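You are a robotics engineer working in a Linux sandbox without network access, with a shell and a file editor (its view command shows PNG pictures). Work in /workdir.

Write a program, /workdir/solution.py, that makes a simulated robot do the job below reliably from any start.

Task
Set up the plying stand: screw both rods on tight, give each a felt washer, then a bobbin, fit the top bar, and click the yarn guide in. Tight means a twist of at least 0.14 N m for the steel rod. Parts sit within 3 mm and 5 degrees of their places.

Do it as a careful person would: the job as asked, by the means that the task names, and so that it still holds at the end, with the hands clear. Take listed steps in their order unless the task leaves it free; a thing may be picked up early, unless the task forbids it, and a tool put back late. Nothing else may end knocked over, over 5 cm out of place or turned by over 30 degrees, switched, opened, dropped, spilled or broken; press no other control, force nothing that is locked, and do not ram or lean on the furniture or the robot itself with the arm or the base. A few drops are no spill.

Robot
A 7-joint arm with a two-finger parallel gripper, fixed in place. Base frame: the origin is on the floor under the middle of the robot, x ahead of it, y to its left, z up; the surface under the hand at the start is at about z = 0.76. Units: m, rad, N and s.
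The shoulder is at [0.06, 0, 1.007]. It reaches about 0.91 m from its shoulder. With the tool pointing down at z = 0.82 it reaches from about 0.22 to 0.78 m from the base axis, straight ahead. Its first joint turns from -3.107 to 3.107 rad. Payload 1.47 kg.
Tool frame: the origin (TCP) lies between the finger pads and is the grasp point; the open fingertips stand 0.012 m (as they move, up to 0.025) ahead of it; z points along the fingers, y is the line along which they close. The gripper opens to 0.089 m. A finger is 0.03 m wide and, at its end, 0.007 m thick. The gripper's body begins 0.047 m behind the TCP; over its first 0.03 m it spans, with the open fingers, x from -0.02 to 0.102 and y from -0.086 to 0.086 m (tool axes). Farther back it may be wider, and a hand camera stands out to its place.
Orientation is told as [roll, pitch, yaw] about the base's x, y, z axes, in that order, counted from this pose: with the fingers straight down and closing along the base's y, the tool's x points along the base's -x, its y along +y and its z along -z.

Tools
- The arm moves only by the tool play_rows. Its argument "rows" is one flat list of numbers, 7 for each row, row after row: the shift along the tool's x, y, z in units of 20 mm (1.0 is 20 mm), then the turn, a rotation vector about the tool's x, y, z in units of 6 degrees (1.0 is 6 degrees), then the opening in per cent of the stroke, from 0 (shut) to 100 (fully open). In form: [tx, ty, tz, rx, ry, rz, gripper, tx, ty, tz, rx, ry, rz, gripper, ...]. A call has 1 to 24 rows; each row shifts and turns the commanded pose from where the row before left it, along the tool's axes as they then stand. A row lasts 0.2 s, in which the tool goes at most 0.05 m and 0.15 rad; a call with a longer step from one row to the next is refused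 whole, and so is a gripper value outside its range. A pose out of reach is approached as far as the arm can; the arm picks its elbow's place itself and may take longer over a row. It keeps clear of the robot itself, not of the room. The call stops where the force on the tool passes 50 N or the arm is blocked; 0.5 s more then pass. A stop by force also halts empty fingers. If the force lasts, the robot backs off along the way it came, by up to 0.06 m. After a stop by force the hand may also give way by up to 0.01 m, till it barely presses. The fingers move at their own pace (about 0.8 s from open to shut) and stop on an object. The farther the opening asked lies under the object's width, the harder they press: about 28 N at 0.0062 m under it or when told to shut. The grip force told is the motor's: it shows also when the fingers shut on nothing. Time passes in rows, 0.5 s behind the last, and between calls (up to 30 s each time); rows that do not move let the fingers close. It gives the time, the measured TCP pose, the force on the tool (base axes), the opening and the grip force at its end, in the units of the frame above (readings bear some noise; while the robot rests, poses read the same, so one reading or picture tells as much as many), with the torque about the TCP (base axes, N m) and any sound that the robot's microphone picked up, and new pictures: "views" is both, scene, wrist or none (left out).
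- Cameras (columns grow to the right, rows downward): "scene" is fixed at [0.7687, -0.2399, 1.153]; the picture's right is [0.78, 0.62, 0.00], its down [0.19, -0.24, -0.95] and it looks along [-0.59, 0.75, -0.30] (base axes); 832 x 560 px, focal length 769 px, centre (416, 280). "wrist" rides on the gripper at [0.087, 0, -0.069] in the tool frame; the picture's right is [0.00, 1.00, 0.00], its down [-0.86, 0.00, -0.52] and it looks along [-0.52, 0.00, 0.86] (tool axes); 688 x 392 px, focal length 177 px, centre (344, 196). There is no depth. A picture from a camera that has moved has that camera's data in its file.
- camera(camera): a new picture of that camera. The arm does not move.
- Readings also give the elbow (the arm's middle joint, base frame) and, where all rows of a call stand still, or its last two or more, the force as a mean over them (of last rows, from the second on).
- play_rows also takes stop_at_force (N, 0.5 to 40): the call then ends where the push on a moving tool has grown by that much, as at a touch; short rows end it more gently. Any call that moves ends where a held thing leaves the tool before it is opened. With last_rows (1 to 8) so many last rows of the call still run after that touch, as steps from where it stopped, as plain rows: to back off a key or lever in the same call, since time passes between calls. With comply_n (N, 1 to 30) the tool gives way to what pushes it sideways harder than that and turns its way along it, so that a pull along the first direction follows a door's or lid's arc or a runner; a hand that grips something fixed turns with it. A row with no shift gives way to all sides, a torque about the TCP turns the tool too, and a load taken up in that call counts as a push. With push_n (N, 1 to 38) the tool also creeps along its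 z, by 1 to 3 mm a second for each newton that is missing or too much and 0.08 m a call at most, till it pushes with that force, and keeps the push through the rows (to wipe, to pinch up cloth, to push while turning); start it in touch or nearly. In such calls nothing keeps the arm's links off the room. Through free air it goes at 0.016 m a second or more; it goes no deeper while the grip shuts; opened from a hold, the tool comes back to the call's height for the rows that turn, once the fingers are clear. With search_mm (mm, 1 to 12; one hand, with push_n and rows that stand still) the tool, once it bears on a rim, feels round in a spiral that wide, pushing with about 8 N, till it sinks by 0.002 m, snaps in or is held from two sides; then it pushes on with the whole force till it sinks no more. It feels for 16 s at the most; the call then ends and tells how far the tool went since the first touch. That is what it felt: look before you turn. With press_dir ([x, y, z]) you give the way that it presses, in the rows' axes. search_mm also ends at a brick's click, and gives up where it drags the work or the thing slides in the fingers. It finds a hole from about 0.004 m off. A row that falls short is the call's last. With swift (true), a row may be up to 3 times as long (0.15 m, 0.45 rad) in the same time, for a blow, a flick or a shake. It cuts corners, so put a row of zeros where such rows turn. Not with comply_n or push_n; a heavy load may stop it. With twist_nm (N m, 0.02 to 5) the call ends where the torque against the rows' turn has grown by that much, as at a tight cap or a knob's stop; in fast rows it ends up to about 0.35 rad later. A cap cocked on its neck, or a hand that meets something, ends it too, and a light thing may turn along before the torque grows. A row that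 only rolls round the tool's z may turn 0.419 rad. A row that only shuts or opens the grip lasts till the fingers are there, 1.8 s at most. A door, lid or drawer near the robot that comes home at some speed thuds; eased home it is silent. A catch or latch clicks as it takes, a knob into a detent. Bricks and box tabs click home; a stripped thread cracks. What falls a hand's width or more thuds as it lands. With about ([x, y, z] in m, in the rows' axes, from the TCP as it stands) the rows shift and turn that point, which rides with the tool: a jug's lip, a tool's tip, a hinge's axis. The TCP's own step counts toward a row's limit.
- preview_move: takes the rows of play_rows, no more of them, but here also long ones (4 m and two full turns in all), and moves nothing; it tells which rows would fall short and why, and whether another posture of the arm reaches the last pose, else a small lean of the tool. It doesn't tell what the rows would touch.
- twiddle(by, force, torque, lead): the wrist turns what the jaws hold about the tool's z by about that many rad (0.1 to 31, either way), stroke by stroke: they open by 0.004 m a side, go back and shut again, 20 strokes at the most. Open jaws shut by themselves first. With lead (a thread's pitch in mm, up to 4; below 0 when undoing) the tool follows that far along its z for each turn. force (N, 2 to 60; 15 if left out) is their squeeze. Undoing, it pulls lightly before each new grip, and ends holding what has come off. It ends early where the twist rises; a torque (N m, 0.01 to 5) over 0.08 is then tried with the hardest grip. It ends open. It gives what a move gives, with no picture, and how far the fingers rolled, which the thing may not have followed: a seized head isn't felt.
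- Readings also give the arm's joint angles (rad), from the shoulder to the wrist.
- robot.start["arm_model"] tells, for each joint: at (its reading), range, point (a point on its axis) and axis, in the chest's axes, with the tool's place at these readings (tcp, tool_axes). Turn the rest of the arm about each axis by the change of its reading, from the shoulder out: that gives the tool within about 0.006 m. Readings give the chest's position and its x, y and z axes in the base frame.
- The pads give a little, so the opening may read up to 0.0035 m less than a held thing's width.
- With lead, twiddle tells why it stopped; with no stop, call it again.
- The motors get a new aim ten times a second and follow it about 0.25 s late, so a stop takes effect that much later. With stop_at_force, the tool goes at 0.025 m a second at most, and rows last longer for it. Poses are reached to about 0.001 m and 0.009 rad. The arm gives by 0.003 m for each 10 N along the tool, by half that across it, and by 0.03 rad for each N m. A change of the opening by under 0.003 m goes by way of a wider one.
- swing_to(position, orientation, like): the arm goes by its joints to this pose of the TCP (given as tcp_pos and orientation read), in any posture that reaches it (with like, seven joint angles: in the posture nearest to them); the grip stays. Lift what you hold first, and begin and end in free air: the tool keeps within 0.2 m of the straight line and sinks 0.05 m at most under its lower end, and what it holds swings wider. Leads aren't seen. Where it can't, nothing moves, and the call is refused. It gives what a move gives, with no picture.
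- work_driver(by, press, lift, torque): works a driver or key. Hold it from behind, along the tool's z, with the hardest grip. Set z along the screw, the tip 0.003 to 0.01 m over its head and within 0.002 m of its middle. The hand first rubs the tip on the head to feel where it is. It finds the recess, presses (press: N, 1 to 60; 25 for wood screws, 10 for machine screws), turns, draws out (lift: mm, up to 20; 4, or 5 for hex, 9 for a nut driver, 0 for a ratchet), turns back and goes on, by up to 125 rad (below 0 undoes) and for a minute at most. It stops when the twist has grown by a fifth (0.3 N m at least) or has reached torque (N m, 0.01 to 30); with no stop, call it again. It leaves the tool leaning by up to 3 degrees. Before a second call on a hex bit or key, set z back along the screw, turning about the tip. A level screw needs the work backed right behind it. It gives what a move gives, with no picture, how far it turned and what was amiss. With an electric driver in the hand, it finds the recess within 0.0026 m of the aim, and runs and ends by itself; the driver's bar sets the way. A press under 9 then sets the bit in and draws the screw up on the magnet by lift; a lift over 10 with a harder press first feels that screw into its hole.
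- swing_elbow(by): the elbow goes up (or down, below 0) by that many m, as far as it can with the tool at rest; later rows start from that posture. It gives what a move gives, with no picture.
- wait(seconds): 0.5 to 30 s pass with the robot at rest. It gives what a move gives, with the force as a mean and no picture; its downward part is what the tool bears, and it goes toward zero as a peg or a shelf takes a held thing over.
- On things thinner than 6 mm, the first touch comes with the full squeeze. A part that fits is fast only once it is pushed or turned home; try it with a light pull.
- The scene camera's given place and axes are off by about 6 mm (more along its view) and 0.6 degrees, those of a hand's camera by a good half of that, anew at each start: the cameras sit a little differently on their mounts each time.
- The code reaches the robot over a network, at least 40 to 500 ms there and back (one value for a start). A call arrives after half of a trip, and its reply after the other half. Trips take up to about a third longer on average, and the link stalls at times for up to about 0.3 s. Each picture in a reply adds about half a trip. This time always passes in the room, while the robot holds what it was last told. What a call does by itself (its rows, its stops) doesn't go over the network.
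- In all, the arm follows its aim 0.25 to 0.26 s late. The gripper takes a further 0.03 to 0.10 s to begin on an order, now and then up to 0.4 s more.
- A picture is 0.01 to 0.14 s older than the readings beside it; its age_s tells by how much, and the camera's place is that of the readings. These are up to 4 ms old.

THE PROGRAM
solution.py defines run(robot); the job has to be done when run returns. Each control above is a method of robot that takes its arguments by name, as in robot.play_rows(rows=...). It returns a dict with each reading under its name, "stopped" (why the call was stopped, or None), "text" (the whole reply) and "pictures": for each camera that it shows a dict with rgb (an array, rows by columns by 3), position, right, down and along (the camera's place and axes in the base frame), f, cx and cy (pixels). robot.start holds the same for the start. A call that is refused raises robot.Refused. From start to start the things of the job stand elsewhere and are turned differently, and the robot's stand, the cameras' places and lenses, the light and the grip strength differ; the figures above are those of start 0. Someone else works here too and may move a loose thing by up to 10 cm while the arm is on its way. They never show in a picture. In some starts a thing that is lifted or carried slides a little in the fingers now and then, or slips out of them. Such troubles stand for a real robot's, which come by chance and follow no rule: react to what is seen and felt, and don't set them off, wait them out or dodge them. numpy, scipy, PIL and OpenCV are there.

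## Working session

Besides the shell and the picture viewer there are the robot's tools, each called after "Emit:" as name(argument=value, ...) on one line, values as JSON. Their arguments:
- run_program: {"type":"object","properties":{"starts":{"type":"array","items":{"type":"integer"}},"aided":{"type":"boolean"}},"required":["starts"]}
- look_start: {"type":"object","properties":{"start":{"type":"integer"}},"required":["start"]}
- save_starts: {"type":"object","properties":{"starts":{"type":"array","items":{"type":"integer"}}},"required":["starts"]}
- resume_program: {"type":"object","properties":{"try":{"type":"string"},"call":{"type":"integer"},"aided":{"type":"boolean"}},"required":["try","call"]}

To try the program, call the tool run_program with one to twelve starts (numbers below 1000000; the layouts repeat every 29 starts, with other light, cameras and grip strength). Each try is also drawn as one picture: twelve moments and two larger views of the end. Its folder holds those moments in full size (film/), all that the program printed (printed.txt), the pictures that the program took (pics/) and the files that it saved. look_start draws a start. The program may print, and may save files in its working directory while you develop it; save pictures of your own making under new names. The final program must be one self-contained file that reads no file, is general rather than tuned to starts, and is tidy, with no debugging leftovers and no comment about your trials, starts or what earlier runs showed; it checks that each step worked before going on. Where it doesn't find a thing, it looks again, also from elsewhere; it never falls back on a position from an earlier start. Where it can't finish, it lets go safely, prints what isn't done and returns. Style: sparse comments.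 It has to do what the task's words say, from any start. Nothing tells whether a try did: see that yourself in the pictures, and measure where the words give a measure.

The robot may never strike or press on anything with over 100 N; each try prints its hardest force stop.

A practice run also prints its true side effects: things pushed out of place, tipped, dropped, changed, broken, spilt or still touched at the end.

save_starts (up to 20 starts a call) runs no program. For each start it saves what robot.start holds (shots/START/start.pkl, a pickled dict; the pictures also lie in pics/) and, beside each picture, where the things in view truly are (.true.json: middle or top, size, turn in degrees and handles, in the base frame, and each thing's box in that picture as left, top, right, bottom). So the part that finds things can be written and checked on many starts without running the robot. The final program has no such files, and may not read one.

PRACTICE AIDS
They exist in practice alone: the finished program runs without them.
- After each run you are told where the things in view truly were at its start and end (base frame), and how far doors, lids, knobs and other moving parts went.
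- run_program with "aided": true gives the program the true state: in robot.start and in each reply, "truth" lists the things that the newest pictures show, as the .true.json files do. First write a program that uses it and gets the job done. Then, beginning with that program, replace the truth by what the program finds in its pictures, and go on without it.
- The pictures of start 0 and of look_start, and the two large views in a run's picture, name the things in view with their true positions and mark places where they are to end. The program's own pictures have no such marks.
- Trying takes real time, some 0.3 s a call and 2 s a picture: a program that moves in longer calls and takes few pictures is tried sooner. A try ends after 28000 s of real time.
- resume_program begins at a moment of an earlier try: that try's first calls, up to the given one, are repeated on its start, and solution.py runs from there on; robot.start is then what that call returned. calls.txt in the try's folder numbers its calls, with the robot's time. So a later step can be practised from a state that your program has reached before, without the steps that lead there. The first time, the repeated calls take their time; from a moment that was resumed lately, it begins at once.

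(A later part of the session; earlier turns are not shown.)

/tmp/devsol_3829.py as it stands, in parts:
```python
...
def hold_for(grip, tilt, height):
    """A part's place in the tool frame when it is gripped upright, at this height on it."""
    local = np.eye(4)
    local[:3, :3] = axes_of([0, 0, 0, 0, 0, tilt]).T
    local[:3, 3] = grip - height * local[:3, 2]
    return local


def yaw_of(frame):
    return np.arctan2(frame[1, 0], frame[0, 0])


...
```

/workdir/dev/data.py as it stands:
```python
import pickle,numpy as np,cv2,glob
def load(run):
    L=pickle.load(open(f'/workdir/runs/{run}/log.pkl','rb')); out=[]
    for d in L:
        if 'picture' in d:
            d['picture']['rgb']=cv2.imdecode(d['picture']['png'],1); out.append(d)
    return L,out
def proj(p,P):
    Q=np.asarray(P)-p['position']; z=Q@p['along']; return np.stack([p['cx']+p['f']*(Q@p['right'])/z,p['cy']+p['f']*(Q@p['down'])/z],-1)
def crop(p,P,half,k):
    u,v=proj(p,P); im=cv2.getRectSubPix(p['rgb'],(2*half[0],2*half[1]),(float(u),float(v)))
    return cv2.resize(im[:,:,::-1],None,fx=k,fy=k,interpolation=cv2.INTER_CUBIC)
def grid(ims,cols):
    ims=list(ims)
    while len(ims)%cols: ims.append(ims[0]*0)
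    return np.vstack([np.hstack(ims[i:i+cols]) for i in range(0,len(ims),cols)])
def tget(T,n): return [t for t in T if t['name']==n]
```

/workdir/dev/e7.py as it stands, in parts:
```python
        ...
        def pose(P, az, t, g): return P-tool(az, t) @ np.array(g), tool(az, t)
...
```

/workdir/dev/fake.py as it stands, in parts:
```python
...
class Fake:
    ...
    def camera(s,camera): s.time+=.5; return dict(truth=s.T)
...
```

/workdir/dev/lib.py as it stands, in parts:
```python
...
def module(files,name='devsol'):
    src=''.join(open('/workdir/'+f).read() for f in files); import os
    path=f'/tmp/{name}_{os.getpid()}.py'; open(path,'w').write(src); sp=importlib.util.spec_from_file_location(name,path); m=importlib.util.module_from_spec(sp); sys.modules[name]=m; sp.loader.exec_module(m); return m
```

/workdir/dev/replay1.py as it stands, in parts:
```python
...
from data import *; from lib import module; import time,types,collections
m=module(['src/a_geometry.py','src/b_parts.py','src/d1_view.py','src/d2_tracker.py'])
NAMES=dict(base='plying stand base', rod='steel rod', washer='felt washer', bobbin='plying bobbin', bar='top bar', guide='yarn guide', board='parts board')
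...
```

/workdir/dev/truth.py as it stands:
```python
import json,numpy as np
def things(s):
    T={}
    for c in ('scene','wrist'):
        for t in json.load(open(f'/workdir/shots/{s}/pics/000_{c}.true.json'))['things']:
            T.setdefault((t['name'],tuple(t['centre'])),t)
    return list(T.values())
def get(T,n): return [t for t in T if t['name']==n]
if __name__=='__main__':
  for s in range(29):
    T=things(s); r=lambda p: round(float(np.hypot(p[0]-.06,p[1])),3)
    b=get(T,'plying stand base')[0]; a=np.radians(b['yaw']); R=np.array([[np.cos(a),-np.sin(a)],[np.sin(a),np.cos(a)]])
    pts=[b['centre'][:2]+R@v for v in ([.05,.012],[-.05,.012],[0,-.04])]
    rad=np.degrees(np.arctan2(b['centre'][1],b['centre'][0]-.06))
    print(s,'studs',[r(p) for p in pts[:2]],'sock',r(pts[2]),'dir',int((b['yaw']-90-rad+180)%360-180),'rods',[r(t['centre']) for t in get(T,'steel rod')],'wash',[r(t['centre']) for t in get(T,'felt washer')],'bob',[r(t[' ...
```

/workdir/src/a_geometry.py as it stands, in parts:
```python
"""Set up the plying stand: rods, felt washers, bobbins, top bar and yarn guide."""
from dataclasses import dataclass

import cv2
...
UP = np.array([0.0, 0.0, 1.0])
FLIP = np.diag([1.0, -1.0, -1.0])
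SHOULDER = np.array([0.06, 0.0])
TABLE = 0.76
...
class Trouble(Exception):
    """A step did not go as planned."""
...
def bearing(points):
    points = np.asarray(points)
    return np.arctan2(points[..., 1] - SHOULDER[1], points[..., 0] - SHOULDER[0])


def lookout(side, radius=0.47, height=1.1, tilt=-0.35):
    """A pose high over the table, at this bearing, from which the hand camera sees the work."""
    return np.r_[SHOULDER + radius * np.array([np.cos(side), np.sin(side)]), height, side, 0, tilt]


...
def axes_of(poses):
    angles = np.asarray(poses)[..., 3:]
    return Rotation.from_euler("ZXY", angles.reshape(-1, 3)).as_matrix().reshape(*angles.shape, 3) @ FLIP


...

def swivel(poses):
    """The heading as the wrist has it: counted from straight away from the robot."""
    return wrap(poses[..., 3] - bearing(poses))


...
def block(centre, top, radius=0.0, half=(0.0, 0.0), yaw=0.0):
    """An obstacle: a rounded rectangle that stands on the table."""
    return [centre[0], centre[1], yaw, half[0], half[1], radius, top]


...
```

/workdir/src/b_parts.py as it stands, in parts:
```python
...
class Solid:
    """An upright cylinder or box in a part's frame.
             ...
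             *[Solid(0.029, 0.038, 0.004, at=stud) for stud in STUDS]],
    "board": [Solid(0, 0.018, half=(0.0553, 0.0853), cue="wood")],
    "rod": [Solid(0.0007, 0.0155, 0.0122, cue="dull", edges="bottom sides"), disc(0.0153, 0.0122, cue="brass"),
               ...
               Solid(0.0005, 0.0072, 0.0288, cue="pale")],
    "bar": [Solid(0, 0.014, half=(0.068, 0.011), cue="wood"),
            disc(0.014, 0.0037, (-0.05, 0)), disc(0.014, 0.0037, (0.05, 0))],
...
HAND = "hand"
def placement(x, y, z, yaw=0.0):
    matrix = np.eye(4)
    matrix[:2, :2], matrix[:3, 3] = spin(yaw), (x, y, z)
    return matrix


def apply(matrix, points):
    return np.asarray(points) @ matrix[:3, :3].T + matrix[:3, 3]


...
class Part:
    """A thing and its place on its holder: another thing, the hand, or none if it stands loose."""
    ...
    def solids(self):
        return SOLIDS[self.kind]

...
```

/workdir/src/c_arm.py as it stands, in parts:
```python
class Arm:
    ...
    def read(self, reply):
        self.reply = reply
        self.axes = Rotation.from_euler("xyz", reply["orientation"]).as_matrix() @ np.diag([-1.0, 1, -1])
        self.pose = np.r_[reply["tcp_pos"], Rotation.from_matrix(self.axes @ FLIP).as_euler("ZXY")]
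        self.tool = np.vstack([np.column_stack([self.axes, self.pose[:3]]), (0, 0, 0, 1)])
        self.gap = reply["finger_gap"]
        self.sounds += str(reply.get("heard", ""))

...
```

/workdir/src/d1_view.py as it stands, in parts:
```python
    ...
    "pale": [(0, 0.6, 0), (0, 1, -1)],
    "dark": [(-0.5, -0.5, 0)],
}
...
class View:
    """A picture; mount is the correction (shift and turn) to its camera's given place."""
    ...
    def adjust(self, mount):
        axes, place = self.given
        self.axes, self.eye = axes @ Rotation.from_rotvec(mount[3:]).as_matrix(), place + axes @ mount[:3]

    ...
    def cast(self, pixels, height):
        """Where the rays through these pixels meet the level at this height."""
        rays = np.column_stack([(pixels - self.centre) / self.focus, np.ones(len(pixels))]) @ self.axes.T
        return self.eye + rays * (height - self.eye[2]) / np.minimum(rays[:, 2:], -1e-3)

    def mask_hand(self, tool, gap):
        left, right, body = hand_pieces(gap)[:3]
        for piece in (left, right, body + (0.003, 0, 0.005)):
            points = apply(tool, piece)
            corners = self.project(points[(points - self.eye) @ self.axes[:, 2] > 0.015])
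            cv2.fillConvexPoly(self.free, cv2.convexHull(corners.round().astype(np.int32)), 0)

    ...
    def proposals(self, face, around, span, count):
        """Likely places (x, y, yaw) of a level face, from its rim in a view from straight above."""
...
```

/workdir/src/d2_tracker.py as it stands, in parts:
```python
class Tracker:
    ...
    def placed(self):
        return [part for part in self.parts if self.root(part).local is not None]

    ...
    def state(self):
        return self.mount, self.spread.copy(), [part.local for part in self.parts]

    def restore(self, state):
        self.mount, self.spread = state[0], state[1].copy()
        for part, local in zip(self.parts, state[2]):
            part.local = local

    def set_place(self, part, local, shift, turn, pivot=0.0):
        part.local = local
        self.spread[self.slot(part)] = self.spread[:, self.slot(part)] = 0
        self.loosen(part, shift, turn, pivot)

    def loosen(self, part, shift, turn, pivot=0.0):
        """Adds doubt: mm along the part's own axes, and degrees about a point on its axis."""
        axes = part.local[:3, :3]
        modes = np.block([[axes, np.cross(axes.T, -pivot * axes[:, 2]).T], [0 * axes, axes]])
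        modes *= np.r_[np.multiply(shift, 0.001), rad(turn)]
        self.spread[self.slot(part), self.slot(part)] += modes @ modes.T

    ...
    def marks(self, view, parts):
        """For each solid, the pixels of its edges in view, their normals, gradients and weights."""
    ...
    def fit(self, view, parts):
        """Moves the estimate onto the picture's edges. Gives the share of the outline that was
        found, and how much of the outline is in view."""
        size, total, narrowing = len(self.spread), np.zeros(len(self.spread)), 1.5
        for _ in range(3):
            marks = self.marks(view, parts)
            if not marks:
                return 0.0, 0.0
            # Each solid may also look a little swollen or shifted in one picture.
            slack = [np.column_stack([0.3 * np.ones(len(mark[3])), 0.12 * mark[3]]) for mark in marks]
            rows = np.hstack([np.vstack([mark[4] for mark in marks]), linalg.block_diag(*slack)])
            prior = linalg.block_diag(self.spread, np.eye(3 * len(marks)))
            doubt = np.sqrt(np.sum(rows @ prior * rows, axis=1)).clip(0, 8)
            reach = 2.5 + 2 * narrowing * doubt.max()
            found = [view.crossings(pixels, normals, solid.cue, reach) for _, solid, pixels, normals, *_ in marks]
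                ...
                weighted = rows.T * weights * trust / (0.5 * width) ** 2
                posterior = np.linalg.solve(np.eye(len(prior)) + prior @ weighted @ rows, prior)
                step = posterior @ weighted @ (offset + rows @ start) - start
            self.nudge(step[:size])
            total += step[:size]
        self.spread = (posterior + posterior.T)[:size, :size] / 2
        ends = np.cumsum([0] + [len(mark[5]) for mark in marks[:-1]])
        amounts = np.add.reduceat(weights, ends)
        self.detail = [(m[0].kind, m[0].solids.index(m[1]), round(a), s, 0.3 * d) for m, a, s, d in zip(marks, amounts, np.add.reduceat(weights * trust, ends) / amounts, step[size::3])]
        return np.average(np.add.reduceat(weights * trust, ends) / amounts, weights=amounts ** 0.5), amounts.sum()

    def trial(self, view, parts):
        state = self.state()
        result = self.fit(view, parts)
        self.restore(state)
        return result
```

View /workdir/v/a.png

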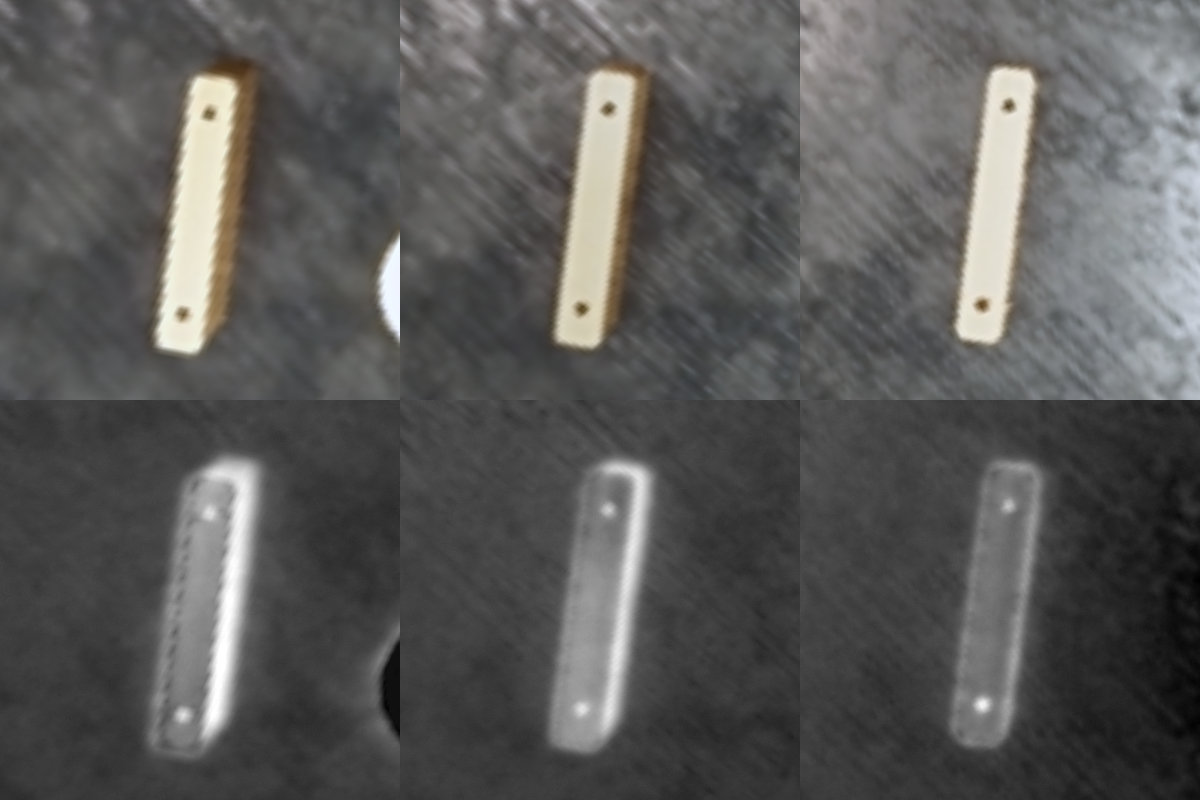

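```bash
cd /workdir && export OMP_NUM_THREADS=1 && cp src/b_parts.py /tmp/b_old.py && python3 dev/replay1.py 013_start{0,2,13,22,25,27} | cut -c1-330 | sed 's/mount.*\] //' > /tmp/o1 &
cd /workdir && export OMP_NUM_THREADS=1; sleep 3; python3 - <<'E'
s=open('src/b_parts.py').read()
s=s.replace('''[Solid(0, 0.018, half=(0.0553, 0.0853), cue="wood")]''','''[Solid(0, 0.018, half=(0.055, 0.085), cue="bright", edges="top crease")]''')
s=s.replace('''[Solid(0, 0.014, half=(0.068, 0.011), cue="wood"),''','''[Solid(0, 0.014, half=(0.068, 0.011), cue="bright", edges="top crease"),''')
open('src/b_parts.py','w').write(s)
s=open('src/d1_view.py').read()
s=s.replace('''    "dark": [''','''    "bright": [(0.3, 0.3, 0)],\n    "dark": [''')
open('src/d1_view.py','w').write(s)
E
python3 dev/replay1.py 013_start{0,2,13,22,25,27} | cut -c1-330 | sed 's/mount.*\] //' > /tmp/o2; wait; cat /tmp/o1; grep -E "^013|bar|board" /tmp/o2
```

```text
013_start0 0.1s bar 0.7/0.9 barH 0.2/0.2 base 0.6/1.2 board 0.4/1.0 bobbin 0.4/0.9 bobbinH 0.4/0.5 guide 0.3/0.6 guideH 0.4/0.4 rod 0.6/1.2 rodH 0.3/0.4 washer 0.7/1.0 washerH 0.8/0.8
013_start2 0.1s bar 0.9/1.0 barH 0.6/0.6 base 0.7/1.2 board 0.8/1.0 bobbin 0.9/1.8 bobbinH 0.8/1.6 guide 0.9/1.1 guideH 0.4/0.4 rod 0.6/1.3 rodH 0.6/0.8 washer 0.8/1.3 washerH 0.9/1.7
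013_start13 0.1s bar 0.6/0.7 barH 0.3/0.3 base 0.7/1.1 board 1.0/1.7 bobbin 0.6/1.7 bobbinH 0.7/0.9 guide 0.9/1.3 guideH 0.9/0.9 rod 0.6/1.5 rodH 0.4/0.4 washer 0.9/1.7 washerH 0.8/1.0
013_start22 0.2s base 0.6/1.3 board 0.3/0.5 bobbin 0.8/1.4 guide 0.6/1.0 rod 0.6/1.2 rodH 0.7/1.1 washer 0.4/1.0
013_start25 0.1s bar 0.3/1.0 barH 0.1/0.1 base 0.7/1.1 board 0.8/1.0 bobbin 0.6/1.3 bobbinH 0.9/1.0 guide 0.3/0.6 guideH 0.6/0.6 rod 0.7/1.8 rodH 0.4/0.4 washer 0.7/1.7 washerH 0.5/0.7
013_start27 0.1s bar 1.4/1.7 barH 1.2/1.2 base 1.3/1.5 board 1.2/2.1 bobbin 1.1/2.1 bobbinH 1.0/1.2 guide 1.2/2.1 guideH 1.2/2.7 rod 1.1/2.4 rodH 0.6/0.8 washer 1.4/2.2 washerH 0.8/0.8
('bar', 0) 105 support [0.47 0.68 0.77] dil 0.24 sd 0.29
('bar', 1) 2 support [0.96 0.96 0.97] dil 0.11 sd 0.02
('bar', 2) 4 support [0.74 0.77 0.79] dil -0.03 sd 0.21
('base', 0) 169 support [0.37 0.55 0.67] dil 0.05 sd 0.25
('base', 1) 63 support [0.43 0.65 0.72] dil -0.02 sd 0.19
('base', 2) 7 support [0.89 0.91 0.93] dil 0.28 sd 0.17
('board', 0) 133 support [0.56 0.72 0.78] dil 0.17 sd 0.30
('bobbin', 0) 176 support [0.68 0.8  0.86] dil 0.04 sd 0.15
('bobbin', 1) 173 support [0.51 0.61 0.69] dil -0.07 sd 0.20
('bobbin', 2) 225 support [0.44 0.65 0.72] dil -0.02 sd 0.18
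('guide', 0) 107 support [0.61 0.77 0.82] dil -0.20 sd 0.21
('rod', 0) 39 support [0.34 0.71 0.84] dil 0.01 sd 0.13
('rod', 1) 90 support [0.19 0.61 0.7 ] dil 0.05 sd 0.21
('washer', 0) 189 support [0.75 0.84 0.91] dil -0.17 sd 0.21
013_start0 0.1s bar 0.7/0.9 barH 0.2/0.2 base 0.7/1.1 board 0.4/1.1 bobbin 0.4/1.1 bobbinH 0.4/0.5 guide 0.2/0.7 guideH 0.5/0.5 rod 0.6/1.1 rodH 0.3/0.4 washer 0.7/0.9 washerH 0.8/0.9
013_start2 0.1s bar 0.9/1.0 barH 0.3/0.3 base 0.7/1.1 board 0.7/1.0 bobbin 0.9/1.8 bobbinH 0.8/1.6 guide 0.9/1.1 guideH 0.4/0.4 rod 0.6/1.2 rodH 0.6/0.8 washer 0.8/1.1 washerH 0.9/1.6
013_start13 0.1s bar 0.6/0.8 barH 0.3/0.3 base 0.7/1.3 board 0.9/1.8 bobbin 0.6/1.9 bobbinH 0.7/0.9 guide 0.8/1.3 guideH 0.9/0.9 rod 0.6/1.6 rodH 0.3/0.4 washer 0.9/1.7 washerH 0.9/1.0
013_start22 0.2s base 0.7/1.1 board 0.6/0.6 bobbin 0.9/1.0 guide 0.5/0.9 rod 0.6/1.1 rodH 0.8/1.1 washer 0.3/1.2
013_start25 0.1s bar 0.4/0.9 barH 0.1/0.1 base 0.7/1.0 board 0.8/1.0 bobbin 0.6/1.1 bobbinH 1.0/1.0 guide 0.2/0.3 guideH 0.6/0.6 rod 0.8/1.7 rodH 0.4/0.5 washer 0.8/1.7 washerH 0.5/0.7
013_start27 0.1s bar 1.7/2.0 barH 1.1/1.1 base 1.2/1.5 board 1.2/2.0 bobbin 1.1/2.1 bobbinH 0.9/1.2 guide 1.3/2.0 guideH 1.2/2.7 rod 1.1/2.3 rodH 0.6/0.8 washer 1.4/2.1 washerH 0.8/0.8
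('bar', 0) 104 support [0.57 0.91 0.94] dil 0.16 sd 0.15
('bar', 1) 2 support [0.97 0.97 0.97] dil 0.11 sd 0.02
('bar', 2) 4 support [0.74 0.77 0.79] dil -0.01 sd 0.22
('board', 0) 134 support [0.83 0.88 0.92] dil 0.13 sd 0.14
```

```bash
cd /workdir && cat > src/d3_scene.py <<'E'


BOARD_SEATS = {
    "rod": [(-0.03, 0.06, 0.018), (0.03, 0.06, 0.018)],
    "washer": [(-0.0345, 0, 0.026), (0.0345, 0, 0.026)],
    "guide": [(0, -0.06, 0.004)],
}
PLAY_MM = {"rod": 0.2, "washer": 1.0, "bobbin": 0.7, "bar": 0.4, "guide": 0.4}
SWAY_DEGREES = {"rod": (0.2, 0.4, 0), "washer": (1.5, 1.5, 0), "bobbin": (0.4, 0.8, 0),
                "bar": (0.3, 0.8, 0.3), "guide": (1, 1, 0)}
SEEN = 0.45


def work_bearing(start):
    """The direction of the job: where the first pictures show the bobbins' yarn."""
    points = []
    for picture in start["pictures"].values():
        view = View(picture)
        red, green, blue = cv2.split(cv2.blur(view.image, (5, 5)))
        points.append(view.cast(np.argwhere(np.minimum(red, blue) > 1.5 * green + 12)[:, ::-1], TABLE + 0.05))
    points = np.vstack(points)
    points = points[np.linalg.norm(points[:, :2] - SHOULDER, axis=1) < 0.85]
    return bearing(points.mean(0) if len(points) else start["tcp_pos"])


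class Scene(Tracker):
    """Where the parts are, as far as the hand camera has shown it."""

    def __init__(self, robot, arm):
        self.robot, self.view = robot, None
        self.base, self.board = Part("base"), Part("board")
        kinds = ("bobbin", "bobbin", "bar", "rod", "rod", "washer", "washer", "guide")
        super().__init__(arm, [self.board, self.base, *map(Part, kinds)])
        for kind, seats in BOARD_SEATS.items():
            for part, seat in zip(self.of_kind(kind), seats):
                self.seat(part, self.board, seat)

    @property
    def held(self):
        return next((part for part in self.parts if part.holder is HAND), None)

    def of_kind(self, kind):
        return [part for part in self.parts if part.kind == kind]

    def bodies(self):
        return [part for part in self.placed() if part.holder is None]

    def on_base(self, seat, z):
        return apply(self.frame(self.base), (*seat, z - TABLE))

    def blocks(self, without=()):
        return [block(apply(frame, (*solid.at, 0)), frame[2, 3] + solid.high, solid.radius, solid.half, yaw_of(frame))
                for part in self.placed() if part not in without and part.holder is not HAND
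                for frame in [self.frame(part)] for solid in part.solids if solid.high > solid.low]

    def seat(self, part, holder, seat, yaw=0.0):
        part.holder = holder
        self.set_place(part, placement(*seat, yaw), (PLAY_MM[part.kind], PLAY_MM[part.kind], 0.2), (0, 0, 0))

    def stand(self, part, x, y, yaw):
        part.holder = None
        self.set_place(part, placement(x, y, TABLE, yaw), (0, 0, 0), (0, 0, 0))
        self.jog(part, 3)

    def jog(self, body, mm):
        """Allows for a loose body having shifted and turned on the table."""
        self.loosen(body, (mm, mm, 0), (0, 0, 0 if body.solids[0].radius else 0.8 * mm))

    def take(self, part, height):
        grip = apply(np.linalg.inv(self.arm.tool) @ self.frame(part), height * UP) * (1, 0, 1)
        part.holder = HAND
        self.set_place(part, hold_for(grip, self.arm.pose[5], height), (0.8, 0.3, 1.2), SWAY_DEGREES[part.kind], height)

    def slide(self, part, by):
        part.local = part.local @ placement(0, 0, -by)
        self.loosen(part, (0.3, 0, 2.5), (0, 2 * SWAY_DEGREES[part.kind][1], 0), part.height)

    def snap(self):
        self.view = View(self.robot.camera(camera="wrist")["pictures"]["wrist"], self.mount)
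        self.view.mask_hand(self.arm.tool, self.arm.gap)
        return self.view

    def overlaps(self, body):
        """Whether the body's middle lies inside another's footprint."""
        return any(np.all(np.abs(apply(np.linalg.inv(other.local), body.local[:3, 3])[:2])
                          < np.add(other.solids[0].half, other.solids[0].radius))
                   for other in self.bodies() if other is not body)

    def locate(self, body, views, around, span, least):
        """Searches the table for a body that fits better than least; True if one was found."""
        before, best, tried = self.state(), (least, None), []
        for view in views:
            view.adjust(self.mount)
            for x, y, yaw in view.proposals(body.solids[0], around, span, 3):
                if all(np.hypot(x - a, y - b) > 0.008 or abs(np.sin(yaw - c)) > 0.1 for a, b, c in tried):
                    tried += [(x, y, yaw), (x, y, yaw + np.pi)][:1 + (body in (self.base, self.board))]
        for place in tried:
            self.stand(body, *place)
            if not self.overlaps(body):
                share, amount = self.fit_all(views, self.family(body))
                if share * amount / (amount + 10) > best[0]:
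                    best = share * amount / (amount + 10), self.state()
            self.restore(before)
        self.restore(best[1] or before)
        return best[1] is not None

    def account(self, views, around, parts):
        """Checks these parts against the pictures and seeks the strays; gives those not found."""
        missing = []
        for part in parts:
            share = self.trial(views, self.family(part) or [part])[0] if part in self.placed() else 0
            if share < 0.6 and not self.locate(part, views, around, 0.5, max(SEEN, share + 0.1)) and share < SEEN:
                missing.append(part)
        return missing

    def explain(self, body, changes):
        """Adopts a change to the body if it makes it fit the picture clearly better."""
        before, family = self.state(), self.family(body)
        share, amount = self.trial([self.view], family)
        best = share + 0.04, before
        for change in changes if amount > 15 else ():
            change()
            result = self.trial([self.view], family)[0]
            if result > best[0]:
                share, best = result, (result, self.state())
            self.restore(before)
        self.restore(best[1])
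        return share, amount

    def look(self):
        """Brings the estimate up to a new picture."""
        view, shown, moved = self.snap(), [], None
        for body in self.bodies():
            self.jog(body, 0.2)
            share, amount = self.explain(body, [lambda: self.jog(body, 3)])
            if share < 0.6 and amount > 30 and self.locate(body, [view], body.local[:2, 3], 0.12, max(0.55, share + 0.15)):
                moved = body
            elif share > 0.3:
                shown += self.family(body)
        if self.held:
            self.explain(self.held, [partial(self.slide, self.held, by) for by in np.arange(0.002, 0.025, 0.005)])
            shown.append(self.held)
        self.fit(view, shown)
        if moved:
            raise Trouble(f"the {moved.kind} has been moved")

    def sees(self, part):
        return self.trial([self.view], self.family(part) or [part])[0] > 0.35
E
python3 - <<'E'
s=open('/workdir/src/d2_tracker.py').read()
s=s.replace('''        return self.mount, self.spread.copy(), [part.local for part in self.parts]''','''        return self.mount, self.spread.copy(), [(part.holder, part.local) for part in self.parts]''')
s=s.replace('''        for part, local in zip(self.parts, state[2]):
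            part.local = local
''','''        for part, place in zip(self.parts, state[2]):
            part.holder, part.local = place
''')
s=s.replace('''    def trial(self, view, parts):
        state = self.state()
        result = self.fit(view, parts)
''','''    def fit_all(self, views, parts):
        shares, amounts = np.transpose([self.fit(view, parts) for view in views])
        return shares @ amounts / (amounts.sum() + 1e-9), amounts.sum()

    def trial(self, views, parts):
        state = self.state()
        result = self.fit_all(views, parts)
''')
s=s.replace('''            marks = self.marks(view, parts)
            if not marks:''','''            marks = self.marks(view, parts) if parts else []
            if not marks:''')
s='\n'.join(l for l in s.split('\n') if 'self.detail' not in l)
open('/workdir/src/d2_tracker.py','w').write(s)
s=open('/workdir/src/a_geometry.py').read()
s=s.replace('from dataclasses import dataclass\n','from dataclasses import dataclass, replace\nfrom functools import partial\n')
s=s.replace('''def swivel(poses):''','''def hold_for(grip, tilt, height):
    """A part's place in the tool frame when it is gripped upright, at this height on it."""
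    local = np.eye(4)
    local[:3, :3] = axes_of([0, 0, 0, 0, 0, tilt]).T
    local[:3, 3] = grip - height * local[:3, 2]
    return local


def holding(local, point, headings, rolls=0.0):
    """The poses in which a part held at local stands on point, turned and rolled so."""
    angles = np.stack(np.broadcast_arrays(headings, rolls), -1).reshape(-1, 2)
    axes = Rotation.from_euler("ZX", angles).as_matrix() @ local[:3, :3].T
    return np.column_stack([point - axes @ local[:3, 3], Rotation.from_matrix(axes @ FLIP).as_euler("ZXY")])


def swivel(poses):''')
open('/workdir/src/a_geometry.py','w').write(s)
s=open('/workdir/src/b_parts.py').read()
s=s.replace('''def apply(matrix''','''def yaw_of(matrix):
    return np.arctan2(matrix[1, 0], matrix[0, 0])


def apply(matrix''')
open('/workdir/src/b_parts.py','w').write(s)
E
cat > dev/det1.py <<'E'
import sys; sys.path[:0]=['/workdir/dev']
from data import *; from lib import module; import time,types
m=module(['src/a_geometry.py','src/b_parts.py','src/d1_view.py','src/d2_tracker.py','src/d3_scene.py'])
NAMES=dict(base='plying stand base', rod='steel rod', washer='felt washer', bobbin='plying bobbin', bar='top bar', guide='yarn guide', board='parts board')
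def tool(d):
    T=np.eye(4); T[:3,:3]=m.axes_of(d['pose']); T[:3,3]=d['pose'][:3]; return T
for run in sys.argv[1:]:
    L,P=load(run); P=P[:3]; arm=types.SimpleNamespace(tool=tool(P[-1])); sc=m.Scene(None,arm); t0=time.time()
    views=[]
    for d in P: v=m.View(d['picture']); v.mask_hand(tool(d),d['gap']); views.append(v)
    T=sum([d['truth'] for d in P],[]); side=m.bearing(P[1]['pose']); around=m.lookout(side,.55)[:2]; out=[]
    miss=sc.account(views,around,sc.parts[:5])
    for b in sc.placed():
        c=m.apply(sc.frame(b),(0,0,dict(base=.019,board=.015).get(b.kind,b.height/2))); t=min(tget(T,NAMES[b.kind]),key=lambda t:np.linalg.norm(c-t['centre']))
        per=180 if b.kind=='bar' else 360; a=(np.degrees(m.yaw_of(sc.frame(b)))-t['yaw']+per/2)%per-per/2
        out.append('%s %.1f%s|%.2f'%(b.kind[:3],1000*np.hypot(*(c-t['centre'])[:2]),'/%.0f'%a if b.kind in('base','board','bar') else '',sc.trial(views,sc.family(b) or [b])[0]))
    print(run[4:],*out,[p.kind for p in miss],'%.0fs'%(time.time()-t0),flush=True)
E
export OMP_NUM_THREADS=1; (python3 dev/det1.py 013_start{0,2,8,11,13,14,15,18,21,22,25,27} > /tmp/o1 &  python3 dev/det1.py 011_start{1,3,4,6,19,26,28} 012_start{5,7,20} > /tmp/o2; wait; cat /tmp/o1 /tmp/o2)
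python3 - <<'E'
import sys; sys.argv=['x']; exec(open('/workdir/dev/det1.py').read())
from truth import things
out=[]
for s in range(29):
    st=pickle.load(open(f'/workdir/shots/{s}/start.pkl','rb')); b=[np.degrees(m.bearing(t['centre'])) for t in things(s) if t['name'] in NAMES.values()]
    out.append('%d:%.0f(%.0f..%.0f)'%(s,np.degrees(m.work_bearing(st)),min(b),max(b)))
print(*out)
E
```

```text
start0 boa 1.5/0|0.83 bas 0.8/0|0.86 bob 0.5|0.86 bob 1.4|0.80 bar 0.8/0|0.96 rod 1.3|0.66 rod 1.4|0.70 was 1.1|0.94 was 1.0|0.94 gui 1.1|0.89 [] 19s
start2 boa 0.7/-0|0.82 bas 0.1/0|0.77 bob 0.7|0.65 bob 1.0|0.59 bar 0.8/1|0.92 rod 0.2|0.71 rod 0.6|0.75 was 1.0|0.92 was 0.5|0.92 gui 1.1|0.85 [] 13s
start8 boa 2.6/0|0.87 bas 1.9/1|0.75 bob 1.4|0.84 bob 2.7|0.70 bar 2.0/0|0.96 rod 2.1|0.79 rod 2.0|0.79 was 2.4|0.94 was 1.9|0.94 gui 2.1|0.87 [] 14s
start11 boa 3.4/-1|0.81 bas 3.0/-0|0.73 bob 1.7|0.86 bob 2.4|0.79 bar 1.8/0|0.93 rod 3.3|0.67 rod 3.5|0.63 was 2.8|0.93 was 3.8|0.91 gui 3.0|0.91 [] 14s
start13 boa 1.2/-0|0.82 bas 1.6/-0|0.78 bob 2.7|0.80 bob 2.6|0.79 bar 2.1/0|0.95 rod 1.7|0.68 rod 1.8|0.70 was 1.9|0.92 was 2.2|0.92 gui 1.9|0.83 [] 11s
start14 boa 1.9/-0|0.86 bas 1.7/-0|0.76 bob 1.7|0.87 bob 2.5|0.82 bar 1.9/-0|0.97 rod 2.7|0.74 rod 2.7|0.79 was 2.4|0.93 was 2.8|0.93 gui 2.4|0.91 [] 11s
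start15 boa 1.1/0|0.85 bas 1.3/-0|0.79 bob 1.4|0.82 bob 1.4|0.80 bar 1.0/0|0.93 rod 0.5|0.75 rod 0.9|0.76 was 0.7|0.94 was 1.2|0.94 gui 0.4|0.92 [] 10s
start18 boa 2.4/0|0.78 bas 3.1/-0|0.74 bob 3.1|0.77 bob 3.4|0.67 bar 3.8/-0|0.91 rod 2.3|0.59 rod 2.3|0.68 was 2.4|0.91 was 2.7|0.90 gui 2.8|0.81 [] 10s
start21 boa 3.6/-0|0.83 bas 3.4/-0|0.77 bob 2.4|0.86 bob 3.6|0.78 bar 3.3/0|0.97 rod 2.7|0.69 rod 3.5|0.71 was 3.5|0.91 was 3.6|0.91 gui 3.2|0.83 [] 10s
start22 boa 2.3/-0|0.84 bas 2.5/-1|0.69 bob 0.8|0.84 bob 3.4|0.77 bar 2.7/-0|0.95 rod 2.5|0.70 rod 2.1|0.78 was 2.7|0.94 was 2.7|0.94 gui 2.4|0.89 [] 12s
start25 boa 1.7/0|0.83 bas 1.3/-0|0.75 bob 1.7|0.83 bob 2.1|0.79 bar 2.0/-0|0.95 rod 1.4|0.66 rod 1.1|0.72 was 1.0|0.93 was 2.4|0.93 gui 1.3|0.88 [] 10s
start27 boa 5.3/1|0.81 bas 5.0/0|0.74 bob 6.1|0.77 bob 5.2|0.75 bar 4.2/1|0.96 rod 5.5|0.66 rod 5.0|0.69 was 5.1|0.93 was 5.1|0.93 gui 5.2|0.86 [] 11s
start1 boa 1.4/0|0.82 bas 1.0/0|0.76 bob 2.2|0.84 bob 1.3|0.80 bar 2.1/-1|0.95 rod 1.6|0.72 rod 2.3|0.67 was 1.8|0.92 was 1.7|0.93 gui 2.2|0.86 [] 20s
start3 boa 1.7/-0|0.78 bas 1.6/-0|0.71 bob 1.5|0.81 bob 2.0|0.75 bar 1.7/0|0.92 rod 2.1|0.64 rod 2.4|0.61 was 2.3|0.90 was 1.7|0.90 gui 2.3|0.80 [] 13s
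start4 boa 4.5/0|0.82 bas 3.3/-0|0.79 bob 3.4|0.85 bob 4.7|0.75 bar 4.5/-0|0.93 rod 4.6|0.73 rod 4.6|0.68 was 4.5|0.92 was 5.5|0.91 gui 4.7|0.86 [] 15s
start6 boa 0.9/-0|0.78 bas 1.1/0|0.72 bob 1.0|0.83 bob 1.2|0.68 bar 0.2/1|0.94 rod 0.8|0.61 rod 1.8|0.58 was 0.6|0.91 was 0.6|0.91 gui 1.4|0.82 [] 14s
start19 boa 1.1/-1|0.79 bas 1.3/-1|0.69 bob 1.1|0.81 bob 1.2|0.79 bar 1.3/-0|0.82 rod 1.6|0.64 rod 1.3|0.66 was 0.8|0.92 was 1.9|0.92 gui 1.2|0.87 [] 11s
start26 boa 2.6/-0|0.86 bas 3.5/-0|0.71 bob 2.7|0.87 bob 3.2|0.79 bar 3.9/0|0.95 rod 2.3|0.78 rod 3.3|0.79 was 2.8|0.93 was 3.1|0.93 gui 1.9|0.85 [] 10s
start28 boa 5.2/0|0.83 bas 4.7/0|0.79 bob 5.6|0.80 bob 5.7|0.77 bar 5.1/0|0.95 rod 5.0|0.71 rod 4.8|0.67 was 5.1|0.93 was 4.6|0.92 gui 4.3|0.88 [] 10s
start5 boa 4.3/-0|0.83 bas 4.8/-0|0.81 bob 4.0|0.80 bob 4.4|0.82 bar 3.6/-0|0.92 rod 4.3|0.73 rod 4.1|0.68 was 4.7|0.91 was 4.8|0.91 gui 4.0|0.86 [] 11s
start7 boa 2.7/0|0.82 bas 2.1/0|0.76 bob 0.9|0.76 bob 0.8|0.73 bar 2.4/0|0.90 rod 2.5|0.70 rod 2.7|0.74 was 2.5|0.91 was 3.4|0.91 gui 2.7|0.85 [] 11s
start20 boa 1.4/-1|0.86 bas 2.1/-0|0.75 bob 1.2|0.85 bob 2.5|0.70 bar 1.7/0|0.95 rod 2.1|0.79 rod 1.9|0.77 was 1.8|0.92 was 2.6|0.93 gui 2.0|0.87 [] 11s
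0:46(32..75) 1:58(19..66) 2:60(30..80) 3:74(32..78) 4:55(16..74) 5:73(26..80) 6:64(26..68) 7:67(13..68) 8:59(24..86) 9:61(17..83) 10:63(29..76) 11:60(21..60) 12:61(25..76) 13:72(27..76) 14:61(16..75) 15:71(25..74) 16:61(19..77) 17:56(14..66) 18:67(33..81) 19:55(21..68) 20:64(19..70) 21:48(17..71) 22:60(30..81) 23:62(16..76) 24:50(18..77) 25:60(29..79) 26:56(26..75) 27:56(22..72) 28:67(30..83)
```

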